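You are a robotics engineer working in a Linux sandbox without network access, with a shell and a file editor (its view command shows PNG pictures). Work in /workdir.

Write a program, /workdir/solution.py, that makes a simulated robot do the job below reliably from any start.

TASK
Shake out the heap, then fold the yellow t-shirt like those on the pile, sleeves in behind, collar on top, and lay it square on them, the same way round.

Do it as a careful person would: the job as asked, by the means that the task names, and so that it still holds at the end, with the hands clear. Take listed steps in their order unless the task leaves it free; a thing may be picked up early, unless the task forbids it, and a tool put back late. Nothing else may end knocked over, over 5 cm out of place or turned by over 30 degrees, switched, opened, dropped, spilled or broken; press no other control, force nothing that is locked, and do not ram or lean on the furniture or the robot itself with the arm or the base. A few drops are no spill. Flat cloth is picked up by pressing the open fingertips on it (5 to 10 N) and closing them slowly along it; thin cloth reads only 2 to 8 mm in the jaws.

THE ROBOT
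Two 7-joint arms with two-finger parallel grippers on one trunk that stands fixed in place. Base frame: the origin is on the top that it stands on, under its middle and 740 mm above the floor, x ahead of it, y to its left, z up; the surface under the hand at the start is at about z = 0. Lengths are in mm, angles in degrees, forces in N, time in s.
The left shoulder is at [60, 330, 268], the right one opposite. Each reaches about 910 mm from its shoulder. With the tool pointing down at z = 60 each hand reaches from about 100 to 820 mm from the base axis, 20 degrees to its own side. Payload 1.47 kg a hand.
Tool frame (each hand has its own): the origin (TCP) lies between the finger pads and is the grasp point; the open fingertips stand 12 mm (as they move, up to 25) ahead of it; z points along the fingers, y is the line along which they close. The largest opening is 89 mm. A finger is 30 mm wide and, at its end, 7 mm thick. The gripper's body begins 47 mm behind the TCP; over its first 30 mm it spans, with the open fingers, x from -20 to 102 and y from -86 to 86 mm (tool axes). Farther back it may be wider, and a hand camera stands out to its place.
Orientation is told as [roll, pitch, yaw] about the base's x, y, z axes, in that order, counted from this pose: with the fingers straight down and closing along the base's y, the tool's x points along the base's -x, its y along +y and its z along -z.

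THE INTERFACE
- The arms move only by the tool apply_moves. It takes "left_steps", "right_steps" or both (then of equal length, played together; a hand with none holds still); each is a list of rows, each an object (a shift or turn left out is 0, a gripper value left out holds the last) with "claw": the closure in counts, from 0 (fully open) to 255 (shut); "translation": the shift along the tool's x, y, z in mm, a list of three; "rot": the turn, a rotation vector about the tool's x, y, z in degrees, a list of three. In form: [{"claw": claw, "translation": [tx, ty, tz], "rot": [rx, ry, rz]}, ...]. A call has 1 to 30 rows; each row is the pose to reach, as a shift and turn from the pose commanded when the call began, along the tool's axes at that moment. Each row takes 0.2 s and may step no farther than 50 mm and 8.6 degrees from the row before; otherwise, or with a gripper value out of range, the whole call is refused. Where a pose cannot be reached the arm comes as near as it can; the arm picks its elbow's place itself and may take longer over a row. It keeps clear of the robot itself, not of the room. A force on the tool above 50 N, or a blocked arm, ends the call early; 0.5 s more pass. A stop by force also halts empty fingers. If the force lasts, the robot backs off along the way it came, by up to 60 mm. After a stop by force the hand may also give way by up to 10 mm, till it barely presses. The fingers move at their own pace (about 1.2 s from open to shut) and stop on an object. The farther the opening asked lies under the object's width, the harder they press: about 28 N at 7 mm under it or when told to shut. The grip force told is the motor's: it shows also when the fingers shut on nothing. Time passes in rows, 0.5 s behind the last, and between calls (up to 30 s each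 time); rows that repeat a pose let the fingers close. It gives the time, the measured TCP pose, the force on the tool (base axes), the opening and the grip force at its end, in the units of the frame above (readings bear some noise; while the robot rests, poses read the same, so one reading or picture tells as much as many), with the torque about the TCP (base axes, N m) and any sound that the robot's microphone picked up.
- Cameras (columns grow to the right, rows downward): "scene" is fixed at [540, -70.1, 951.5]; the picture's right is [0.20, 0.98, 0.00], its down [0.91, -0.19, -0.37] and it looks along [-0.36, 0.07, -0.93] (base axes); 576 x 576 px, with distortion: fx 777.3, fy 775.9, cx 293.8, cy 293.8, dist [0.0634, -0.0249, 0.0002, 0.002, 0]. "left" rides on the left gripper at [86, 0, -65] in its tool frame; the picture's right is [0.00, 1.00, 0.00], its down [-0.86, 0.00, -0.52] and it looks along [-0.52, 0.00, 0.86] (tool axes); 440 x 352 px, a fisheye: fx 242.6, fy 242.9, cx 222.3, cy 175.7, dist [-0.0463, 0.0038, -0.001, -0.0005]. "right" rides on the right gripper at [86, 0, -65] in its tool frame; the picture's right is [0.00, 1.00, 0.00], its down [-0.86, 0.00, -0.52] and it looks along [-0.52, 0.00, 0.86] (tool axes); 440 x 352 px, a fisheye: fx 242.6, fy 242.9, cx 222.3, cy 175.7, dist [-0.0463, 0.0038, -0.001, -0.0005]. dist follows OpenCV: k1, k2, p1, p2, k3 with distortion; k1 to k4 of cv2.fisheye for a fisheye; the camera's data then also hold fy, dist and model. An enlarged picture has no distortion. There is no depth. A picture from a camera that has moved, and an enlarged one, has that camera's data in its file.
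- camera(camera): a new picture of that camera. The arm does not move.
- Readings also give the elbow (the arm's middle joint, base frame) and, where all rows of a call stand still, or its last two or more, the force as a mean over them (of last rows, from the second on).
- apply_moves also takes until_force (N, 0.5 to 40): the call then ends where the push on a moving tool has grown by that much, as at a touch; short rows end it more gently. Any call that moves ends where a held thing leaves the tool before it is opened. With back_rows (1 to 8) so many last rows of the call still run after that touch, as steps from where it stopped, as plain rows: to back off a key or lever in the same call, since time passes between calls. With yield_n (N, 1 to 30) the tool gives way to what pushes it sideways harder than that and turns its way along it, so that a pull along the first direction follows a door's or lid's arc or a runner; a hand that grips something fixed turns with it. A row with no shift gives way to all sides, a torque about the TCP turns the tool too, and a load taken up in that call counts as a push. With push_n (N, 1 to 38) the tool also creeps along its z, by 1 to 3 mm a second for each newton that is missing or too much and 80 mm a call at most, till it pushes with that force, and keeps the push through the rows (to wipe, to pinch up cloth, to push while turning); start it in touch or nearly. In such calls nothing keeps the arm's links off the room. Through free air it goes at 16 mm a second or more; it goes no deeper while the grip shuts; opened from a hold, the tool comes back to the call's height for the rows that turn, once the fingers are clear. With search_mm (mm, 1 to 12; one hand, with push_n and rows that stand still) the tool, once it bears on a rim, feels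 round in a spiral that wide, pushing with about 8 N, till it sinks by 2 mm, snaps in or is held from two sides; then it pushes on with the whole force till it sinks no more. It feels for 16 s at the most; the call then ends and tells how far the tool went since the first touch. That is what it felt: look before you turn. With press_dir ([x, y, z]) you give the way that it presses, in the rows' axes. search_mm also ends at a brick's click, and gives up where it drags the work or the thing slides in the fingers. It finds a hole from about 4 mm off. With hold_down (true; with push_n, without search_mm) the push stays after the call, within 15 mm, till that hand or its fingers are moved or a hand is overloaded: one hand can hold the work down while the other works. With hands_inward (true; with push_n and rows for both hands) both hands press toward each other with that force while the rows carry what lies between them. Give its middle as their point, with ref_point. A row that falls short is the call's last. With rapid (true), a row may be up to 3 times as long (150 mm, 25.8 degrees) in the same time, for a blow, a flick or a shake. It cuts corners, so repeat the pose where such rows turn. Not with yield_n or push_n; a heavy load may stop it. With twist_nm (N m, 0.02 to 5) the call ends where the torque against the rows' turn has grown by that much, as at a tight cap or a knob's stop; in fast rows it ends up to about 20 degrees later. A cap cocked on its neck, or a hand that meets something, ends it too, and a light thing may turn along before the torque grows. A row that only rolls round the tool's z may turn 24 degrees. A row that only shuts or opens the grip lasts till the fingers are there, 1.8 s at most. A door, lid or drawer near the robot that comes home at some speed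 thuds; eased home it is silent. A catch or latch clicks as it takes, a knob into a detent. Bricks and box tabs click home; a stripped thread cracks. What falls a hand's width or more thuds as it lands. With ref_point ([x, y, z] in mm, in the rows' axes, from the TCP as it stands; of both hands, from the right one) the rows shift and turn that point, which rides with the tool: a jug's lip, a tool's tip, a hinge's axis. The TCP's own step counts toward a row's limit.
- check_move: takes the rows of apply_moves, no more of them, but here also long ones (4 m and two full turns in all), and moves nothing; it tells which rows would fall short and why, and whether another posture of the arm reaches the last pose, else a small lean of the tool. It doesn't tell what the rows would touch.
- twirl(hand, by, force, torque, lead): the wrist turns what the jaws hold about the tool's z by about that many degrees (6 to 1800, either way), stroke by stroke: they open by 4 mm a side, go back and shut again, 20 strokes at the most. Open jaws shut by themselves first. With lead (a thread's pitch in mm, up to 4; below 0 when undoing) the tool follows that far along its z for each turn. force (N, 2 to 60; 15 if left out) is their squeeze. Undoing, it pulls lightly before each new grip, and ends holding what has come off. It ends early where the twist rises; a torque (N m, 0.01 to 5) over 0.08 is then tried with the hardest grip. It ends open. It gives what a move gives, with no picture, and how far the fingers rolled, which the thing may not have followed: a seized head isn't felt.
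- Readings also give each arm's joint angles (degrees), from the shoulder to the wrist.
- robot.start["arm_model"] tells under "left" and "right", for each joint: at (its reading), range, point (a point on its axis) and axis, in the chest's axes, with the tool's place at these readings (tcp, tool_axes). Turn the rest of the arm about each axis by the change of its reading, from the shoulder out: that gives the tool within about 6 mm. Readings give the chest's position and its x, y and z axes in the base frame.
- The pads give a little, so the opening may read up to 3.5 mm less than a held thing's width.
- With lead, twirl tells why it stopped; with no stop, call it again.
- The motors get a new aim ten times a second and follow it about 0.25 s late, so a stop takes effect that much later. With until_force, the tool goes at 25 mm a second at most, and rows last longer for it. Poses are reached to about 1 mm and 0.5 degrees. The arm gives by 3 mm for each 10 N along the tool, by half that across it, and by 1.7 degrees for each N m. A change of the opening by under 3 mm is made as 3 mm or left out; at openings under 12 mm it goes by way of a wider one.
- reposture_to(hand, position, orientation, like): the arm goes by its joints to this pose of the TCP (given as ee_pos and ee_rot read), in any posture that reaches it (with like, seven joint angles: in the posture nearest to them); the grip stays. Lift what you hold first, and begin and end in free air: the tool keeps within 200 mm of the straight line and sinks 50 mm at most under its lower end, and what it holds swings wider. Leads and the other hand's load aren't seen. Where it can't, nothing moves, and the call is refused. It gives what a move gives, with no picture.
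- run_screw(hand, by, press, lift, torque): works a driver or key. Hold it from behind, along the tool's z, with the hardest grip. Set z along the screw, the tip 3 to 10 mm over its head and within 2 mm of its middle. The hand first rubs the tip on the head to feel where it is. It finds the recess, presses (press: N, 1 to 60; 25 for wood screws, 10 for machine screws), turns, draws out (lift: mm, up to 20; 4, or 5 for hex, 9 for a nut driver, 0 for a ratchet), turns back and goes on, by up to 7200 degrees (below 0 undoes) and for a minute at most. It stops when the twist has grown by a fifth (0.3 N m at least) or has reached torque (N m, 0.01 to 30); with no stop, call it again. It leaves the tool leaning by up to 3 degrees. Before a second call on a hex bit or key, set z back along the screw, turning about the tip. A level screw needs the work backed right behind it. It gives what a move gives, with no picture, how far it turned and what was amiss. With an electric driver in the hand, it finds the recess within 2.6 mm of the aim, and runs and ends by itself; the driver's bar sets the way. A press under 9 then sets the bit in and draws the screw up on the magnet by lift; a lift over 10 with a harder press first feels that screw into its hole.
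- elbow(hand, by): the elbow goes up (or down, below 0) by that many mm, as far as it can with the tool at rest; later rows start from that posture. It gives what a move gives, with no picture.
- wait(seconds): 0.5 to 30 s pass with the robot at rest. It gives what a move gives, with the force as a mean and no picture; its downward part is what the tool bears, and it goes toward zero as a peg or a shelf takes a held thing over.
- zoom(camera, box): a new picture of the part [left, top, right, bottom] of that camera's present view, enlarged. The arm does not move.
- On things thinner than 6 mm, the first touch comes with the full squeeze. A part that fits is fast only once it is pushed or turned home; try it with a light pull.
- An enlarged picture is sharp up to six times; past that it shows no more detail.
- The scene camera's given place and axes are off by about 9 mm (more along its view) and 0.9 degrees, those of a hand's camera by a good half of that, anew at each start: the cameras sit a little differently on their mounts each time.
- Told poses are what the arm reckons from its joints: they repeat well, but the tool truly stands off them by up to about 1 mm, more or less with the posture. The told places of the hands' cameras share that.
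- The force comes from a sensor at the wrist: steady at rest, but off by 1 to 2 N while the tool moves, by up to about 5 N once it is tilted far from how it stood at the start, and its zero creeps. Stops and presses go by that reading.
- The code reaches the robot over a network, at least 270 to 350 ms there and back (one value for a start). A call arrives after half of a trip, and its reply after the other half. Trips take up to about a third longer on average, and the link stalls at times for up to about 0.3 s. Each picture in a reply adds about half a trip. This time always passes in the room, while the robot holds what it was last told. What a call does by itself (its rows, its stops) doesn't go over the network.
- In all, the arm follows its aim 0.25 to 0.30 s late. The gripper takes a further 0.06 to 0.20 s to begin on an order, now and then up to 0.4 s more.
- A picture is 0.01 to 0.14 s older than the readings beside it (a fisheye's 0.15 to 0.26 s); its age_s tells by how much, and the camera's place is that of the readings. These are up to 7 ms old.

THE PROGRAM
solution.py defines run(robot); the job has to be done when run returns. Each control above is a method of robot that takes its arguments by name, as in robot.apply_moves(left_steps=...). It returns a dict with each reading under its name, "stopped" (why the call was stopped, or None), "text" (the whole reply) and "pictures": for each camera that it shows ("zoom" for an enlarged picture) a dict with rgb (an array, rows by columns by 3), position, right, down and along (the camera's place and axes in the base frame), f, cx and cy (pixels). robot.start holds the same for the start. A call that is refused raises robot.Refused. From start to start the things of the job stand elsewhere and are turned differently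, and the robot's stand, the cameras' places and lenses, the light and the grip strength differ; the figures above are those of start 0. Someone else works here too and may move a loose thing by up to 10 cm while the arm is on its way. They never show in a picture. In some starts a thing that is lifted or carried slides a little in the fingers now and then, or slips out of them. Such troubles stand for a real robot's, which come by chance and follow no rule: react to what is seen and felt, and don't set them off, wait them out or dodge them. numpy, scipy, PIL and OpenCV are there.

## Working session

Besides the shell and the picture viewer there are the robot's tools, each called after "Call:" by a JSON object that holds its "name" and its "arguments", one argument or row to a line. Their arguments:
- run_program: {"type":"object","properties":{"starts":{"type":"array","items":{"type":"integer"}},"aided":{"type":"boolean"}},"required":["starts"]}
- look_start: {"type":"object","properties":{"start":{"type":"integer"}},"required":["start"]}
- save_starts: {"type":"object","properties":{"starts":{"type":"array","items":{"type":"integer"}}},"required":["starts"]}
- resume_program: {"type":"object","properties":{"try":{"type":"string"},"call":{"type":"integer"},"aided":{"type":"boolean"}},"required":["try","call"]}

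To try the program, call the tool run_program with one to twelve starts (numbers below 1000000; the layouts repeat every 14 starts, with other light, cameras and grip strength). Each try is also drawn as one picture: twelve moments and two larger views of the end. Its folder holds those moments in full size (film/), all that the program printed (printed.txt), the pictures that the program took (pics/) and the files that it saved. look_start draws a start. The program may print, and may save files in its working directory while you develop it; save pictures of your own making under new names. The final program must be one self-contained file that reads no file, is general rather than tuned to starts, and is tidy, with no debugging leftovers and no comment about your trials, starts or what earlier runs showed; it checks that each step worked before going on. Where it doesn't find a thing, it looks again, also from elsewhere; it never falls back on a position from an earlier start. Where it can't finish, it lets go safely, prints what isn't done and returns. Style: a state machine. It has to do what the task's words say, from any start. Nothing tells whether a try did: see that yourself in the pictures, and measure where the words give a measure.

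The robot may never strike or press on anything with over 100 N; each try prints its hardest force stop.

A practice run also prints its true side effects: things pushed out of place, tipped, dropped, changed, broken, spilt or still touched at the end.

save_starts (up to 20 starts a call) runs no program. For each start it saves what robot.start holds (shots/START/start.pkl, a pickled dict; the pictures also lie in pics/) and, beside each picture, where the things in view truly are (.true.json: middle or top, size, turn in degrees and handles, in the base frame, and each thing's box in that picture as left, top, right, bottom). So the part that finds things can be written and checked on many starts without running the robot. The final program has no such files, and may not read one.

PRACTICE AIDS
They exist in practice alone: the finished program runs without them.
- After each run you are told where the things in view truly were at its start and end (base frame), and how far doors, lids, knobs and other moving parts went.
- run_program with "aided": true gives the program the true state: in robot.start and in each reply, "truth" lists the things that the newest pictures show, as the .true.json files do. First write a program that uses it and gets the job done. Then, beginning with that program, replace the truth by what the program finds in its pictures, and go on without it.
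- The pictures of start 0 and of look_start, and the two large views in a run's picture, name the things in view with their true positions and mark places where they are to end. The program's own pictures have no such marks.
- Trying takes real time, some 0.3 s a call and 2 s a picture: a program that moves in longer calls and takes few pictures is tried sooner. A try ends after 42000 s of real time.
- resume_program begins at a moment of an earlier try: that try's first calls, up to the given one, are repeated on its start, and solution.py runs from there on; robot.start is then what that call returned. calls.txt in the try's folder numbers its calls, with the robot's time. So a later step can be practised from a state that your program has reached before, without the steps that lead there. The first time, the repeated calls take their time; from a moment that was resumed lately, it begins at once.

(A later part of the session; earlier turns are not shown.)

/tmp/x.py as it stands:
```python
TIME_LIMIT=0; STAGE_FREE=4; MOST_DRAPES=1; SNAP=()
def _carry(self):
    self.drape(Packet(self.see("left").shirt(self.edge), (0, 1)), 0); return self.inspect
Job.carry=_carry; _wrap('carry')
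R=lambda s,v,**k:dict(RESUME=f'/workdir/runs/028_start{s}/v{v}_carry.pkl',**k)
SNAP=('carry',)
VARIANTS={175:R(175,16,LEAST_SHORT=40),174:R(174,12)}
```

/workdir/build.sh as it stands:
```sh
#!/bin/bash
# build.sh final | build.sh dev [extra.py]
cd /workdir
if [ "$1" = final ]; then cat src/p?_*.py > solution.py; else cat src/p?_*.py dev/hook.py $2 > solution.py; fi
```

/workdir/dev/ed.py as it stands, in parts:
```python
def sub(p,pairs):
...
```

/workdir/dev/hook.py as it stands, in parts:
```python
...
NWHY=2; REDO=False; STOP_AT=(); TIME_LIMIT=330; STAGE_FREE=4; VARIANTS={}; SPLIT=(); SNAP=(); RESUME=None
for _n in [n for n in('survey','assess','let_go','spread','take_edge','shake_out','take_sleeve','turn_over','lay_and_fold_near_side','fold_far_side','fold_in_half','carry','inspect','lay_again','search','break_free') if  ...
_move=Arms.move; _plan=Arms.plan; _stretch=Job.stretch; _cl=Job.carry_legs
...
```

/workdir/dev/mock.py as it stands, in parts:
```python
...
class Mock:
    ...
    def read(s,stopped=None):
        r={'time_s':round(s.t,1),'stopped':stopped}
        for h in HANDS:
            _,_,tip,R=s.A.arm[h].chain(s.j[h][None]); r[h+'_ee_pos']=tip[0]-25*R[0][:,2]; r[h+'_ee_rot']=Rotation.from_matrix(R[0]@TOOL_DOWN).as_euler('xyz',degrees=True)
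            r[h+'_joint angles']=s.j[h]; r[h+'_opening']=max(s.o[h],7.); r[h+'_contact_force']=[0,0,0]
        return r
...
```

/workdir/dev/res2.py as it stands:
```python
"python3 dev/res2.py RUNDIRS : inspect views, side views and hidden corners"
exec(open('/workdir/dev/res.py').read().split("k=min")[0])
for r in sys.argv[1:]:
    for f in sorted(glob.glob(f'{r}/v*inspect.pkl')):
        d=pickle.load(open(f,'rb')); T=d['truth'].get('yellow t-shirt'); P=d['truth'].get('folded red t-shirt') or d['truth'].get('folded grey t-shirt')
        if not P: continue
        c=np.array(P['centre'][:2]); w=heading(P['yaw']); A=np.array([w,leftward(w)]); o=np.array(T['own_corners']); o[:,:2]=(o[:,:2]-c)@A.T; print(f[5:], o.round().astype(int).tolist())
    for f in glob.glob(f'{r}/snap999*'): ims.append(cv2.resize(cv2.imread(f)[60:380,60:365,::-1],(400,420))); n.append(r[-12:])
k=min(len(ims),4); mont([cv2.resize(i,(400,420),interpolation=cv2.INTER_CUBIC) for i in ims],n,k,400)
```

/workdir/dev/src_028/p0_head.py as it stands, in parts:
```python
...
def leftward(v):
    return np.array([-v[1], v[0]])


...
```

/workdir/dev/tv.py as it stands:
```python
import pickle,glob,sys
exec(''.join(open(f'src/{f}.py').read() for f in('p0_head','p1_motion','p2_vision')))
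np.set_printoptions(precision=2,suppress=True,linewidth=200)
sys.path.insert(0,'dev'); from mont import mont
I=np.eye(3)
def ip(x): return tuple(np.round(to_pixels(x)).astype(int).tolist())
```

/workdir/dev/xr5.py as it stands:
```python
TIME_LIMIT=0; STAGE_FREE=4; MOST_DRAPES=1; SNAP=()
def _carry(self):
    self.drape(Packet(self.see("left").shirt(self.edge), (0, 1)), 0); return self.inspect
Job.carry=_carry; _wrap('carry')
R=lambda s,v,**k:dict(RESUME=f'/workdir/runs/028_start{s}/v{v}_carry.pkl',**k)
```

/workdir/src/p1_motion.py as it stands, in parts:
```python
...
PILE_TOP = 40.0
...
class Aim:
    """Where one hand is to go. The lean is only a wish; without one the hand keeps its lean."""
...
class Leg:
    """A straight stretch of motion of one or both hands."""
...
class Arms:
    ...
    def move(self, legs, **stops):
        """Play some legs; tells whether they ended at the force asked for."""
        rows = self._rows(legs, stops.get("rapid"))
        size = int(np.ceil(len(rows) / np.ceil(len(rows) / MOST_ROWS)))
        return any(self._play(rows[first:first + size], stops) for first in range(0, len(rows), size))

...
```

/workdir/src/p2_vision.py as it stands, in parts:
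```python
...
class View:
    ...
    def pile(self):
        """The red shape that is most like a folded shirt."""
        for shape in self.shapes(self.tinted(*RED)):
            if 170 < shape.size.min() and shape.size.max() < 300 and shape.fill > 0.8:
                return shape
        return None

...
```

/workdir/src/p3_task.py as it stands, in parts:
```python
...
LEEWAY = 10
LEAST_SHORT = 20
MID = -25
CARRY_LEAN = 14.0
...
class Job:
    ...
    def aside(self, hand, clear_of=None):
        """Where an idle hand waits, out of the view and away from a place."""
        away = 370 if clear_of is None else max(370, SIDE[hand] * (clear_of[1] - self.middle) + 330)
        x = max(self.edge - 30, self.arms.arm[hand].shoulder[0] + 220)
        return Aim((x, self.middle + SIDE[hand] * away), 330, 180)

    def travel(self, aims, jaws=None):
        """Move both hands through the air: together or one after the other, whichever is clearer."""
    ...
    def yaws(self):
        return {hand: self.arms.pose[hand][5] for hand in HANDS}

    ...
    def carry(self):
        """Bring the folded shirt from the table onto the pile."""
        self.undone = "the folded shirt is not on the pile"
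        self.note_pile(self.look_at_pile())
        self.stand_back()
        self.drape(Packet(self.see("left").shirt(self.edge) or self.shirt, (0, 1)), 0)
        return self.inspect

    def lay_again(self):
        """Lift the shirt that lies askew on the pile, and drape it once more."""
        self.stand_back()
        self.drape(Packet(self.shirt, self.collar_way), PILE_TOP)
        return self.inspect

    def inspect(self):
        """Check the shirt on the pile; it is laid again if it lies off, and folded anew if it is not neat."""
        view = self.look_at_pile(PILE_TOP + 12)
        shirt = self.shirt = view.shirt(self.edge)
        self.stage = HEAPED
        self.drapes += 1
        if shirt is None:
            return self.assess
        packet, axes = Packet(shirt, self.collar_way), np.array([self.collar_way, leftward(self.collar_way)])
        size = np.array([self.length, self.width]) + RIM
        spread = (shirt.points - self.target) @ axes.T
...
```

View /tmp/m0.png

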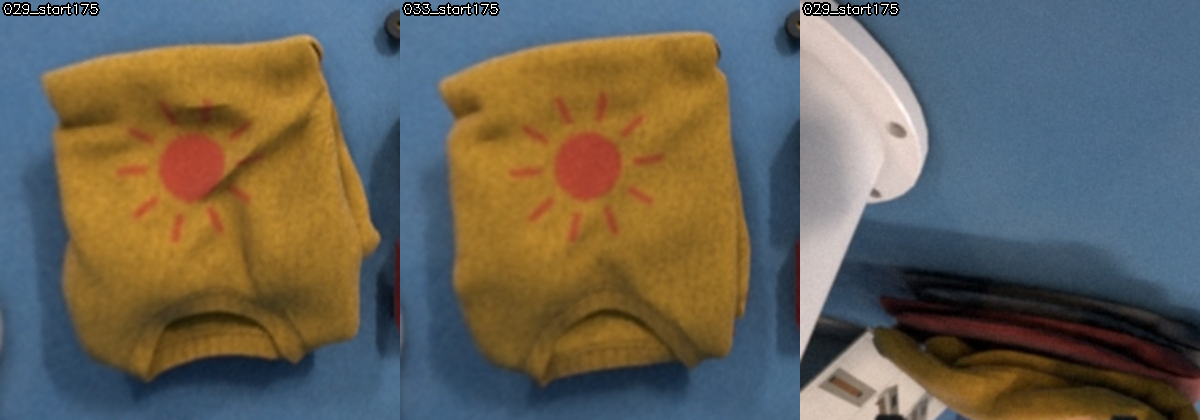

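```bash
cd /workdir && grep -A22 "== inspect" runs/030_start174/log.txt | cut -c1-220; cat > /tmp/e.py <<'EOF'
exec(open('/workdir/dev/ed.py').read())
sub('p3_task.py',[
('''(0, 1)), 0)
        return self.inspect
''','''(0, 1)), 0)
        return self.pat
'''),
('''self.collar_way), PILE_TOP)
        return self.inspect
''','''self.collar_way), PILE_TOP)
        return self.pat

    def pat(self):
        """Pat down the ridges that the fingers have left in the shirt on the pile."""
        axes = np.array([self.collar_way, leftward(self.collar_way)])
        yaw = self.arms.yaws("right", self.target, axes[1])[0]
        self.travel({"left": self.aside("left")})
        self.arms.move([Leg({"right": Aim(self.target + spot @ axes, PILE_TOP + z, yaw, lean, level=True)},
                            {"right": 50}, pace)
                        for spot in PAT_SPOTS for z, lean, pace in ((70, (0, 0), 46), (8, None, 16), (70, None, 46))])
        return self.inspect
'''),
("LEAST_SHORT = 20\n","LEAST_SHORT = 40\nPAT_SPOTS = np.array([(-92, -55), (-92, 55), (20, 55), (20, -55)])\n"),
])
sub('/workdir/dev/hook.py',[("'lay_again','search'","'lay_again','pat','search'")])
sub('/workdir/dev/xr5.py',[("return self.inspect","return self.pat")])
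EOF
python3 /tmp/e.py && (cat dev/xr5.py; echo "SNAP=('carry',)
VARIANTS={175:R(175,16),174:R(174,12)}") > /tmp/x.py; ./build.sh dev; DX=-22 H=3 N=20 dev/m2.sh 7,0 4,8; ./build.sh dev /tmp/x.py
```

```text
== inspect
   #9 t=305.1 [292] apply l [469, 349, 353] F[0, 1, 0] o40.0 r [308, -435, 367] F[0, 0, 0] o88.8  
      plan worst 20 now 21 elbow err 0 2 lean [  0.   0. 180.] [  0.   8. 153.]
   #10 pic v02_inspect ([[165, -478, 48], [169, -389, 51], [247, -413, 70], [274, -505, 50]], [154.0, -442.0, 43.0], 0.26, 81.0)
   insp size 240 199 rough 4 fill 0.90 print 1735 edges fold 7 collar -1 sides 11 -6 ang -2.2 red 3 None
   #11 t=309.1 [304] apply l [469, 349, 353] F[0, 1, 0] o40.0 r [363, -386, 136] F[0, 0, 0] o50.0  
      plan worst 23 now 91 elbow err 0 2 lean [  0.   0. 180.] [ -0.   0. 177.]
   #12 t=312.0 [316] apply l [469, 349, 353] F[0, 1, 0] o40.0 r [358, -496, 136] F[0, 0, 0] o50.0  
      plan worst 19 now 29 elbow err 0 4 lean [  0.   0. 180.] [ -0.   0. 177.]
   #13 t=314.9 [329] apply l [469, 349, 353] F[0, 1, 0] o40.0 r [245, -491, 136] F[0, 0, 0] o50.0  
      plan worst -3 now -2 elbow err 0 3 lean [  0.   0. 180.] [ -4.   0. 177.]
   #14 t=317.9 [340] apply l [469, 349, 353] F[0, 1, 0] o40.0 r [254, -382, 137] F[1, 0, 0] o50.0  
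      plan worst 18 now 16 elbow err 0 3 lean [  0.   0. 180.] [-12.   1. 177.]
== inspect
   #15 t=320.1 [341] apply l [469, 349, 353] F[0, 1, 0] o40.0 r [308, -436, 367] F[0, 0, 0] o88.8  
      plan worst 22 now 23 elbow err 1 2 lean [  0.   0. 180.] [  0.   8. 153.]
   #16 pic v03_inspect ([[165, -477, 49], [170, -389, 50], [246, -414, 63], [273, -505, 50]], [153.0, -442.0, 43.0], 0.26, 76.0)
   insp size 245 200 rough 4 fill 0.91 print 1690 edges fold 2 collar -1 sides 13 -6 ang -1.1 red 3 None
   #17 t=323.9 [344] apply l [469, 349, 353] F[0, 1, 0] o40.0 r [481, -748, 353] F[1, -1, 0] o88.8  
      plan worst 22 now 22 elbow err 0 2 lean [  0.   0. 180.] [  0. -32. 180.]
   #18 t=327.6 [346] apply l [285, -156, 138] F[0, 1, 0] o40.0 r [481, -747, 353] F[1, -1, 0] o88.8  
      plan worst 30 now 22 elbow err 2 1 lean [  0. -25. 270.] [  0. -32. 180.]
The shirt lies folded on the pile.
7 cpu 54 sim 268 survey spread shake_out take_edge shake_out take_slee lay_and_f turn_over lay_and_f fold_far_ fold_in_h carry short 50  pat inspect let_go | Not done: the folded shirt is not on the pile.
     {survey: [99, 99, 26, 14, 14], assess: [22, 47, 18, 18, 32], spread: [9, 31, 22, 27, 14], shake_ou: [99, 39, 13, 22, 41], take_edg: [99, 45, 45, 13, 0], take_sle: [16, 40, 68, 35, 5], lay_and_: [59, 36, 20, 30, 42], turn_ove: [99, 45, 45, 12, 0], fold_far: [87, 39, 23, 22, 22], fold_in_: [7, 25, 19, 31, 25], carry: [3, 18, 11, 61, 24], pat: [44, 68, 12, 38, 7], inspect: [99, 99, 38, 0, 7]}
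0 cpu 53 sim 256 survey spread shake_out take_edge shake_out take_slee lay_and_f turn_over lay_and_f fold_far_ fold_in_h carry short 40  pat inspect let_go | Not done: the folded shirt is not on the pile.
     {survey: [99, 41, 11, 16, 14], assess: [29, 20, 21, 23, 28], spread: [85, 22, 21, 25, 15], shake_ou: [96, 28, 19, 23, 23], take_edg: [99, 18, 32, 19, 11], take_sle: [6, 46, 18, 14, 23], lay_and_: [99, 17, 17, 33, 29], turn_ove: [99, 14, 45, 23, 7], fold_far: [99, 17, 12, 33, 22], fold_in_: [8, 15, 28, 32, 32], carry: [14, 17, 10, 44, 24], pat: [53, 68, 17, 19, 11], inspect: [99, 85, 16, 3, 11]}
4 cpu 47 sim 233 survey spread shake_out take_edge shake_out take_slee lay_and_f turn_over lay_and_f fold_far_ fold_in_h carry short 40  pat inspect let_go | Not done: the folded shirt is not on the pile.
     {survey: [99, 99, 28, 14, 14], assess: [13, 20, 22, 34, 23], spread: [99, 44, 31, 14, 6], shake_ou: [99, 19, 15, 40, 15], take_edg: [99, 45, 45, 13, 0], take_sle: [13, 38, 19, 14, 0], lay_and_: [99, 21, 40, 36, 29], turn_ove: [99, 45, 45, 12, 0], fold_far: [99, 36, 30, 15, 24], fold_in_: [13, 23, 38, 22, 29], carry: [14, 17, 11, 42, 40], pat: [42, 99, 24, 17, 15], inspect: [99, 99, 21, 0, 10]}
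8 cpu 50 sim 252 survey spread shake_out take_edge shake_out take_slee lay_and_f turn_over lay_and_f fold_far_ fold_in_h carry short 40  pat inspect let_go | Not done: the folded shirt is not on the pile.
     {survey: [99, 99, 23, 14, 14], assess: [12, 22, 26, 17, 29], spread: [53, 44, 20, 22, 14], shake_ou: [99, 26, 17, 20, 40], take_edg: [99, 45, 45, 13, 0], take_sle: [14, 40, 40, 35, 5], lay_and_: [59, 36, 20, 30, 42], turn_ove: [99, 45, 45, 12, 0], fold_far: [89, 39, 29, 22, 22], fold_in_: [15, 13, 33, 21, 31], carry: [4, 11, 17, 58, 24], pat: [39, 20, 24, 52, 7], inspect: [99, 99, 41, 0, 7]}
L7
   ?? best between -1 (1,18) leg 14 L[306, 232, 50, -8, -30, 180] R[160, 232, 50, -8, 2, 360]
   ?? best between 16 (20,2) leg 0 L[160, -219, 111, -16, 0, 180] R[306, -219, 111, -36, 0, 180]
   ?? best between 4 (12,2) leg 19 L[114, -502, 172, -41, -46, 98] R[134, -645, 172, -22, 11, 98]
L0
   ?? best between -8 (22,17) leg 0 L[276, -255, 193, -8, -32, 247] R[190, -282, 140, -16, 0, 180]
   ?? best between -14 (21,17) leg 0 L[276, -255, 193, -24, -24, 112] R[190, -282, 140, -16, 0, 180]
   ?? best right miss 8 (0,0) leg 0 L[256, -206, 275, -8, -32, 135] R[145, -282, 118, -24, 0, 180]
L4
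   ?? best between 12 (18,22) leg 14 L[191, 287, 50, -20, -45, 180] R[334, 287, 50, -20, 4, 180]
   ?? best left own 3 (18,1) leg 14 L[191, 287, 50, -28, -5, 0] R[334, 287, 50, -20, 4, 180]
L8
   ?? best between -7 (21,1) leg 0 L[164, -309, 110, -9, -39, 77] R[423, -637, 330, 0, 0, 180]
   ?? best between -7 (22,1) leg 0 L[164, -309, 110, -9, -39, 257] R[423, -637, 330, 0, 0, 180]
   ?? best right own -11 (22,1) leg 0 L[423, 345, 330, 0, 0, 180] R[164, -309, 110, -12, -55, 257]
```

Call:
{"name": "resume_program", "arguments": {
  "try": "028_start174",
  "call": 82,
  "aided": true
}}

```text
start 174: the program ran to its end; ended at 321 s after 16 calls; force stops 0; side effects: none; picture: runs/034_start174/film.png
truly, at the start (base frame, mm): yellow t-shirt middle [313.0, -166.0, 30.0], its own corners (two of the hem, then the upper outer ends) [[394.0, -167.0, 2.0], [317.0, -135.0, 4.0], [304.0, -80.0, 1.0], [389.0, -239.0, 1.0]], the middle of its top edge [211.0, -166.0, 9.0], 18% lying open; black thumb nut middle [372.0, -577.0, 7.0], turned 0.0 degrees; folded red t-shirt middle [264.0, -434.0, 31.0], turned 86.0 degrees; black thumb nut middle [432.0, -577.0, 7.0], turned 0.0 degrees; folded grey t-shirt middle [266.0, -433.0, 10.0], turned 83.0 degrees; jaw cover middle [358.0, -730.0, 21.0], turned 90.0 degrees; burnt element middle [402.0, -730.0, 19.0], turned 90.0 degrees; spare sealer middle [267.0, -730.0, 56.0], turned 90.0 degrees; new element middle [446.0, -730.0, 19.0], turned 90.0 degrees; strip rest middle [402.0, -730.0, 8.0], turned 90.0 degrees; spare sealer arm middle [267.0, -931.0, 245.0], turned to 115.0 degrees (shut 0.0, open 115.0); scrap tray middle [157.0, -710.0, 13.0], turned 90.0 degrees
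truly, at the end (base frame, mm): yellow t-shirt middle [278.0, -442.0, 55.0], its own corners (two of the hem, then the upper outer ends) [[162.0, -486.0, 49.0], [177.0, -387.0, 55.0], [247.0, -412.0, 68.0], [257.0, -515.0, 52.0]], the middle of its top edge [152.0, -430.0, 43.0], 26% lying open; folded red t-shirt middle [264.0, -434.0, 31.0], turned 86.0 degrees; folded grey t-shirt middle [266.0, -433.0, 10.0], turned 83.0 degrees; black thumb nut middle [372.0, -577.0, 7.0], turned 0.0 degrees; black thumb nut middle [432.0, -577.0, 7.0], turned 0.0 degrees; white sample pot middle [437.0, 595.0, 20.0], turned 90.0 degrees; red sample pot middle [352.0, 595.0, 20.0], turned 90.0 degrees
truly, parts that move: spare sealer arm turns from 0 (shut) to 115 (open) degrees: 115 at the start, 115 to 115 on the way, 115 at the end
```

```bash
cd /workdir; cat runs/034_start174/log.txt | cut -c1-220; python3 dev/res2.py runs/030_start174 runs/034_start174
```

```text
start 174 {'RESUME': '/workdir/runs/028_start174/v12_carry.pkl'}
== carry
   #1 pic v01_carry ([[270, 256, 2], [194, 258, 7], [216, 142, 5], [318, 132, 22]], [240.0, 239.0, 2.0], 0.28, 46.0)
   grips {'l': ([172.0, 54.0], 178, -5), 'r': ([317.0, 61.0], 183, 0)} 
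   #2 t=280.0 [95] apply l [170, 49, 34] F[0, -1, 12] o8.0 r [326, 66, 35] F[1, -2, 11] o8.4  
      own [[269, 253, 3], [191, 252, 8], [216, 139, 5], [318, 131, 21]] [238.0, 236.0, 2.0]
      plan worst 9 now 18 elbow err 5 6 lean [  8.  -0. 178.] [-16.  -1. 183.]
   #4 t=285.4 [224] apply l [272, -12, 319] F[0, 1, 0] o7.1 r [399, -101, 318] F[0, 0, -1] o7.1  
      own [[383, -75, 85], [321, -23, 84], [305, -67, 179], [404, -90, 203]] [328.0, -86.0, 80.0]
   #6 t=290.6 [329] apply l [320, -350, 320] F[0, 0, -1] o7.1 r [312, -512, 318] F[0, 1, -1] o7.1  
      own [[318, -483, 85], [317, -411, 90], [276, -409, 188], [312, -510, 202]] [266.0, -431.0, 89.0]
      plan worst 15 now 59 elbow err 3 2 lean [-12. -29.  85.] [-19.  16.  85.]
   #8 check every row is in reach
   short 40 [[-11, -28, 84, -18, 15, 84], [-18, -17, 84, -25, 16, 84], [-17, -17, 84, -24, 16, 84], [-25, -17, 84, -21, 16, 84], [-16, -17, 84, -19, 15, 84]]
   #9 t=295.4 [412] apply l [228, -348, 209] F[0, 1, 0] o7.1 r [219, -505, 208] F[0, 0, 0] o7.1  
      own [[129, -483, 33], [137, -386, 41], [174, -404, 92], [207, -511, 78]] [126.0, -429.0, 5.0]
      plan worst 13 now 21 elbow err 1 0 lean [-17. -18.  85.] [-20.  16.  85.]
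   #11 t=301.6 [507] apply l [389, -357, 178] F[0, 1, 0] o40.0 r [385, -512, 178] F[0, 0, 0] o40.0  
      plan worst 16 now 35 elbow err 2 1 lean [  5. -28.  80.] [-8.  0. 85.]
== pat
   #12 t=306.8 [511] apply l [470, 348, 353] F[0, 1, 0] o40.0 r [385, -512, 177] F[0, -1, 0] o40.0  
      plan worst 30 now 44 elbow err 2 0 lean [  0.   0. 180.] [-8.  0. 85.]
   #13 t=312.3 [535] apply l [470, 348, 353] F[0, 1, 0] o40.0 r [353, -497, 105] F[0, 0, 0] o50.0  
   #14 t=317.6 [585] apply l [470, 348, 353] F[0, 1, 0] o40.0 r [256, -378, 138] F[0, 0, 0] o50.0  
      plan worst 19 now 24 elbow err 1 4 lean [  0.   0. 180.] [-12.   1. 175.]
== inspect
   #15 t=320.7 [588] apply l [469, 349, 353] F[0, 1, 0] o40.0 r [309, -433, 366] F[0, 0, 0] o88.8  
      plan worst 21 now 23 elbow err 1 1 lean [  0.   0. 180.] [  0.   0. 153.]
   #16 pic v02_inspect ([[162, -486, 49], [177, -387, 55], [247, -412, 68], [257, -515, 52]], [152.0, -430.0, 43.0], 0.26, 78.0)
   insp size 245 194 rough 4 fill 0.91 print 1757 edges fold 0 collar -2 sides 13 -3 ang -3.3 red 6 None
Not done: the shirt on the pile is not neat.
030_start174 size 240 199 rough 4 fill 0.90 print 1735 edges fold 7 collar -1 sides 11 -6 ang -2.2 red 3 true box [10.  3.] [-11. -11.] top 81 hemsep 89 neck [-16. 109.]
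030_start174 size 245 200 rough 4 fill 0.91 print 1690 edges fold 2 collar -1 sides 13 -6 ang -1.1 red 3 true box [10. -3.] [-18. -11.] top 76 hemsep 88 neck [-16. 110.]
034_start174 size 245 194 rough 4 fill 0.91 print 1757 edges fold 0 collar -2 sides 13 -3 ang -3.3 red 6 true box [14. -1.] [-11. -13.] top 78 hemsep 100 neck [ -4. 112.]
030_start174/v02_inspect.pkl [[-51, 96, 48], [38, 98, 51], [20, 18, 70], [-70, -15, 50]]
030_start174/v03_inspect.pkl [[-50, 96, 49], [38, 97, 50], [19, 19, 63], [-70, -14, 50]]
034_start174/v02_inspect.pkl [[-59, 98, 49], [41, 90, 55], [21, 18, 68], [-81, 1, 52]]
```

View /tmp/m0.png

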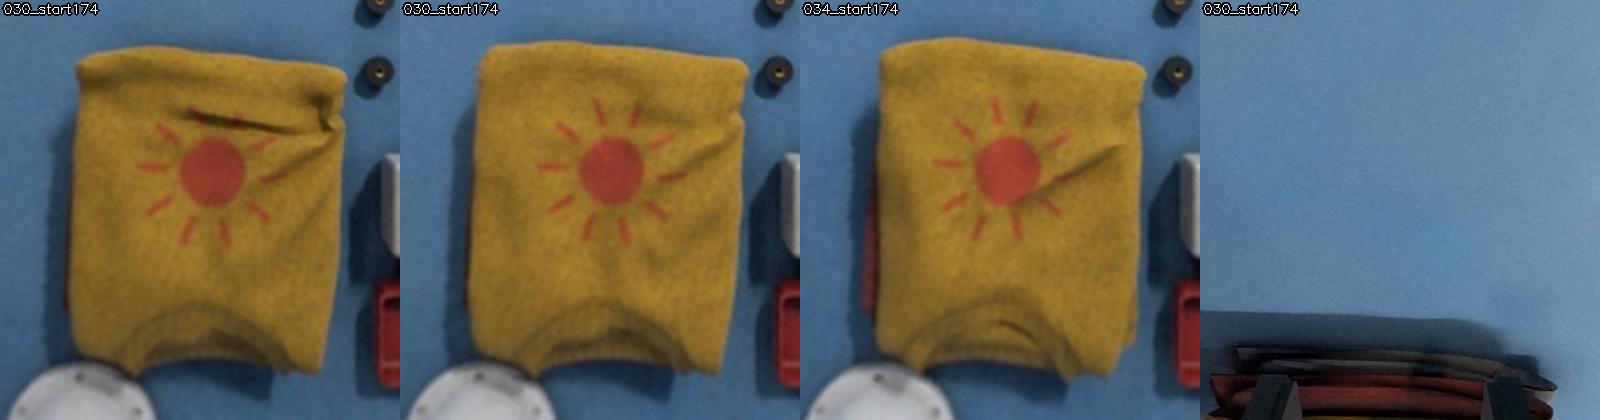

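```bash
cd /workdir && grep -n "^EXTRA_W\|^FLAP_ERR\|^TWISTED\|^LOOP" dev/src_028/p3_task.py; for d in runs/028_*; do echo $d; grep -E "^   (cross|insp|edge)|^== (fold_far|fold_in|carry|lay_again)|shape 5|grips.* u " $d/log.txt | cut -c1-150 | grep -B1 -A12 "== fold_far" | grep -v "^==" ; done
```

```text
13:LOOP = 8.0                      # cloth that a fold's bend takes up
24:EXTRA_WIDTHS = {"left": 2.0, "right": -13.0}    # the hem is folded narrower, so that it stays hidden
25:FLAP_ERRORS = {"left": -1.0, "right": 4.0}          # by how much each hand folds in too little
26:TWISTED_ERRORS = {"left": 24.0, "right": -36.0}     # that turn winds some of the hem round the fingers
runs/028_start169
   cross w 282 291 len 485 hemskew 0.5 taper 1.3 rough 5/3/1 beyond 92 ang 2.8 near 143 collar 104 line 175 errs [-2, 2]
   grips {'l': ([460.0, 157.0], 183), 'r': ([416.0, -205.0], 273)} u 37
   cross w 205 196 len 483 hemskew 1.2 taper 1.2 rough 6/4/6 beyond 3 ang 5.4 near 144 collar 107 line 175 errs [-2, 2]
runs/028_start171
   cross w 284 292 len 489 hemskew 0.7 taper 1.1 rough 3/1/1 beyond 94 ang 2.3 near 153 collar 109 line 175 errs [2, -1]
   grips {'l': ([478.0, 193.0], 182), 'r': ([422.0, -173.0], 272)} u 44
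   cross w 202 207 len 484 hemskew 0.1 taper 0.7 rough 4/2/3 beyond 2 ang 4.1 near 155 collar 110 line 175 errs [2, -1]
   shape 5 51107 [237.5 174.4] [225.2 252.4] fill 0.90 print 0 [0.25, 0.31, 0.34, 0.34]
   insp size 254 225 rough 4 fill 0.90 print 1778 edges fold 2 collar 2 sides 2 3 ang 1.8 red 3 None
runs/028_start172
   cross w 287 285 len 491 hemskew 0.3 taper 0.3 rough 4/1/1 beyond 98 ang 3.6 near 154 collar 100 line 175 errs [-8, 4]
   grips {'l': ([471.0, 209.0], 184), 'r': ([425.0, -164.0], 274)} u 44
   cross w 199 212 len 488 hemskew 1.9 taper 1.8 rough 3/3/2 beyond 3 ang 3.1 near 157 collar 101 line 175 errs [-8, 4]
   shape 5 49725 [248.  184.3] [216.4 249.3] fill 0.92 print 0 [0.28, 0.3, 0.32, 0.33]
   insp size 238 215 rough 4 fill 0.90 print 1656 edges fold 6 collar -4 sides 4 1 ang 0.5 red 3 None
   insp size 240 226 rough 5 fill 0.87 print 1634 edges fold 12 collar 6 sides -6 0 ang -1.6 red 3 None
runs/028_start174
   cross w 284 288 len 485 hemskew 0.3 taper 0.5 rough 6/1/1 beyond 96 ang 3.7 near 149 collar 105 line 175 errs [-1, 6]
   grips {'l': ([465.0, 164.0], 184), 'r': ([422.0, -204.0], 274)} u 40
   cross w 200 211 len 482 hemskew 1.2 taper 1.6 rough 7/3/1 beyond 4 ang 4.2 near 151 collar 106 line 175 errs [-1, 6]
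   shape 5 49908 [241.9 139.3] [221.4 253.6] fill 0.89 print 0 [0.26, 0.3, 0.31, 0.32]
   insp size 242 201 rough 4 fill 0.90 print 1732 edges fold 3 collar -2 sides 9 -3 ang -3.1 red 3 None
runs/028_start175
   cross w 289 293 len 485 hemskew 0.8 taper 0.6 rough 7/2/1 beyond 67 ang 2.5 near 120 collar 107 line 149 errs [3, 4]
   grips {'l': ([445.0, 148.0], 182), 'r': ([394.0, -213.0], 272)} u 40
   cross w 213 214 len 484 hemskew 2.2 taper 0.1 rough 8/3/3 beyond 2 ang 3.8 near 123 collar 107 line 149 errs [3, 4]
   shape 5 50846 [222.8 130.6] [222.3 257.8] fill 0.89 print 0 [0.27, 0.31, 0.33, 0.33]
   insp size 257 222 rough 9 fill 0.86 print 1874 edges fold -1 collar -3 sides 5 13 ang -4.7 red 3 None
   insp size 254 221 rough 12 fill 0.88 print 1852 edges fold 0 collar 4 sides 8 11 ang -1.8 red 3 None
runs/028_start176
   cross w 280 290 len 490 hemskew 0.8 taper 1.4 rough 9/3/1 beyond 71 ang 1.4 near 117 collar 111 line 147 errs [-2, 3]
   grips {'l': ([444.0, 134.0], 181), 'r': ([379.0, -222.0], 271)} u 44
   cross w 196 203 len 487 hemskew 1.7 taper 1.0 rough 9/7/4 beyond 3 ang 3.0 near 119 collar 110 line 147 errs [-2, 3]
   shape 5 49086 [212.7 133.7] [212.9 252.6] fill 0.91 print 0 [0.3, 0.32, 0.32, 0.33]
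   insp size 219 383 rough 52 fill 0.63 print 0 edges fold -315 collar -350 sides -1049 -885 ang -1.7 red 3 spread
runs/028_start177
   cross w 280 287 len 479 hemskew 1.4 taper 0.9 rough 6/4/1 beyond 90 ang 2.0 near 154 collar 103 line 175 errs [1, -3]
   grips {'l': ([471.0, 143.0], 182), 'r': ([418.0, -209.0], 272)} u 39
   cross w 214 213 len 481 hemskew 0.2 taper 0.2 rough 6/3/1 beyond 3 ang 3.2 near 155 collar 103 line 175 errs [1, -3]
   shape 5 51122 [257.4 119.9] [229.7 245.1] fill 0.91 print 0 [0.32, 0.33, 0.34, 0.35]
   insp size 249 218 rough 4 fill 0.90 print 1768 edges fold 5 collar 5 sides 6 4 ang -0.3 red 3 None
runs/028_start179
   cross w 277 283 len 491 hemskew 0.2 taper 0.8 rough 7/1/1 beyond 58 ang 2.1 near 131 collar 104 line 149 errs [-5, 2]
   grips {'l': ([447.0, 148.0], 182), 'r': ([394.0, -218.0], 272)} u 40
   cross w 193 201 len 484 hemskew 0.9 taper 1.1 rough 7/3/1 beyond 2 ang 3.4 near 134 collar 104 line 149 errs [-5, 2]
   shape 5 48018 [226.4 129.4] [219.  245.7] fill 0.89 print 0 [0.28, 0.3, 0.31, 0.35]
   insp size 259 214 rough 38 fill 0.83 print 1840 edges fold 4 collar 2 sides 4 15 ang -5.4 red 3 spread
runs/028_start180
   cross w 278 293 len 485 hemskew 0.8 taper 2.2 rough 4/0/1 beyond 86 ang 0.0 near 155 collar 114 line 175 errs [-1, 2]
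   grips {'l': ([492.0, 176.0], 180), 'r': ([414.0, -180.0], 270)} u 53
   cross w 206 216 len 485 hemskew 0.9 taper 1.3 rough 4/2/2 beyond 4 ang 1.8 near 156 collar 113 line 175 errs [-1, 2]
   shape 5 49762 [254.2 171.5] [246.  220.5] fill 0.92 print 0 [0.31, 0.31, 0.31, 0.32]
   insp size 245 231 rough 6 fill 0.89 print 1748 edges fold 5 collar -2 sides -3 8 ang -1.8 red 3 None
runs/028_start182
runs/028_start189
   cross w 286 297 len 483 hemskew 1.9 taper 1.6 rough 10/1/1 beyond 58 ang 0.5 near 123 collar 103 line 147 errs [2, 7]
   grips {'l': ([441.0, 145.0], 180), 'r': ([391.0, -212.0], 270)} u 28
   cross w 214 218 len 484 hemskew 0.6 taper 0.7 rough 11/4/3 beyond 4 ang 1.8 near 123 collar 104 line 147 errs [2, 7]
   shape 5 51184 [231.8 131. ] [255.  229.5] fill 0.87 print 0 [0.31, 0.32, 0.32, 0.33]
   insp size 243 239 rough 10 fill 0.83 print 1937 edges fold 2 collar -8 sides 1 21 ang -1.9 red 3 spread
runs/028_start196
```

```bash
cd /workdir && grep -n "loop=" dev/src_028/p3_task.py src/p3_task.py; grep -h "^   edge" runs/028_*/log.txt | cut -c1-70; diff <(grep -A14 "def fold_far_side" dev/src_028/p3_task.py) <(grep -A14 "def fold_far_side" src/p3_task.py); python3 dev/res.py runs/028_start1{71,72,74,77,80}
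```

```text
dev/src_028/p3_task.py:219:                return Grip(spot, up, loop=49 - 0.6 * loose, twist=-70 - 0.6 * loose, smooths=False)
src/p3_task.py:226:                return Grip(spot, up, loop=40 - 0.4 * loose, twist=-70 - 0.6 * loose, smooths=False)
   edge 502 mid -25 pile [ 253.9 -487.4] 215 245 [-1.   0.1] {'left': 
   edge 505 mid 16 pile [ 282.8 -335.5] 216 248 [-1.  0.] {'left': arr
   edge 504 mid 20 pile [ 287.5 -331.6] 213 242 [-1.  -0.1] {'left': a
   edge 503 mid -25 pile [ 262.6 -434.7] 212 244 [-1.  0.] {'left': ar
   edge 454 mid -25 pile [ 167.3 -572.2] 215 247 [-1.  -0.1] {'left': 
   edge 451 mid -25 pile [ 193.5 -586. ] 216 247 [-1.  0.] {'left': ar
   edge 504 mid -25 pile [ 281.1 -435.3] 215 244 [-1. -0.] {'left': ar
   edge 455 mid -25 pile [ 214.4 -578.7] 216 245 [-1.  -0.1] {'left': 
   edge 503 mid 18 pile [ 320.9 -340.6] 215 246 [-1.   0.1] {'left': a
   edge 404 mid -167 pile [ 148.  -528.8] 216 243 [-1.  -0.1] {'left':
   edge 451 mid -25 pile [ 172.  -570.3] 216 245 [-1.  -0.1] {'left': 
   edge 406 mid -167 pile [ 147.6 -530.2] 219 249 [-1.  -0.1] {'left':
028_start171 size 254 225 rough 4 fill 0.90 print 1778 edges fold 2 collar 2 sides 2 3 ang 1.8 red 3 true box [5. 4.] [-14.  -6.] top 78 hemsep 137 neck [-12. 121.]
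028_start172 size 238 215 rough 4 fill 0.90 print 1656 edges fold 6 collar -4 sides 4 1 ang 0.5 red 3 true box [14.  2.] [ -3. -11.] top 78 hemsep 99 neck [ 11. 113.]
028_start172 size 240 226 rough 5 fill 0.87 print 1634 edges fold 12 collar 6 sides -6 0 ang -1.6 red 3 true box [7. 6.] [-3. -5.] top 74 hemsep 99 neck [  9. 117.]
028_start174 size 242 201 rough 4 fill 0.90 print 1732 edges fold 3 collar -2 sides 9 -3 ang -3.1 red 3 true box [10.  2.] [-12. -11.] top 80 hemsep 106 neck [ -8. 111.]
028_start177 size 249 218 rough 4 fill 0.90 print 1768 edges fold 5 collar 5 sides 6 4 ang -0.3 red 3 true box [17. -3.] [ -5. -13.] top 82 hemsep 144 neck [ -9. 114.]
028_start180 size 245 231 rough 6 fill 0.89 print 1748 edges fold 5 collar -2 sides -3 8 ang -1.8 red 3 true box [1. 0.] [  1. -15.] top 81 hemsep 160 neck [ -6. 113.]
```

View /tmp/m0.png

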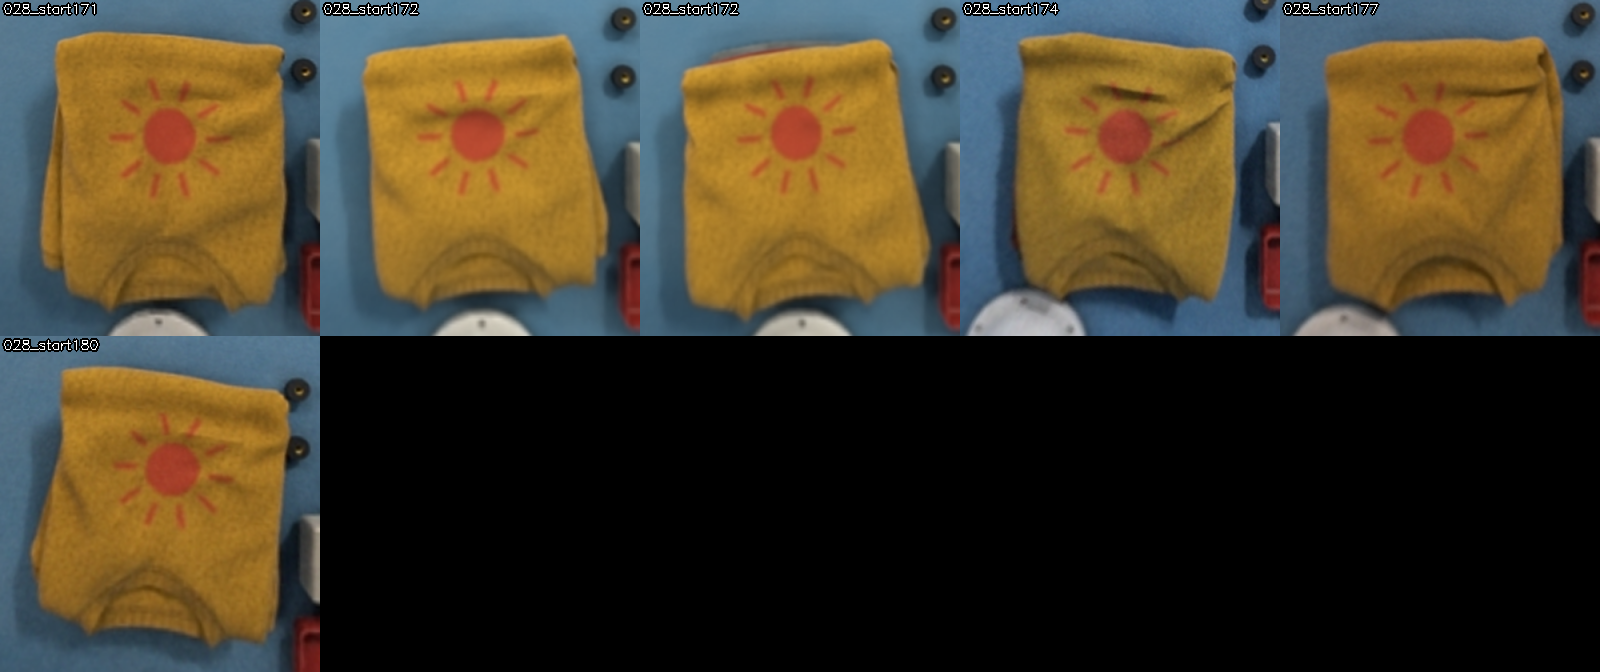

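```bash
cd /workdir && F=""; for s in 169 171 172 174 175 176 177 179 180 189; do v=$(grep -A12 "== fold_far" runs/028_start$s/log.txt | grep -o "v[0-9]*_assess" | head -1); F="$F runs/028_start$s/$v.pkl"; done; echo $F; cat dev/views.py; python3 dev/views.py 3 640 $F
```

```text
runs/028_start169/v17_assess.pkl runs/028_start171/v09_assess.pkl runs/028_start172/v12_assess.pkl runs/028_start174/v09_assess.pkl runs/028_start175/v13_assess.pkl runs/028_start176/v12_assess.pkl runs/028_start177/v11_assess.pkl runs/028_start179/v13_assess.pkl runs/028_start180/v11_assess.pkl runs/028_start189/v11_assess.pkl
"python3 dev/views.py COLS W files... : top-down maps of saved views"
exec(open('/workdir/dev/tv.py').read())
def topview(f,h=None,box=(560,20,330,-400)):
    d=pickle.load(open(f,'rb')); h=h or (50 if 'inspect' in f else 4)
    v=View(d['pic'],d['frame'],h); im=v.rgb.copy()
    T=d['truth'].get('yellow t-shirt')
    if T:
        for k,c in enumerate(T['own_corners']): cv2.circle(im,ip((d['frame']@c)[:2]),4,[(255,0,0),(255,0,255),(0,255,255),(0,0,255)][k],-1)
        cv2.circle(im,ip((d['frame']@T['neck'])[:2]),4,(255,255,255),-1)
    a=ip((box[0],box[2])); b=ip((box[1],box[3])); return im[a[1]:b[1],a[0]:b[0]]
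if __name__=='__main__':
    fs=sys.argv[3:]
    mont([topview(f) for f in fs],[f.split('start')[-1].replace('.pkl','') for f in fs],int(sys.argv[1]),int(sys.argv[2]))
```

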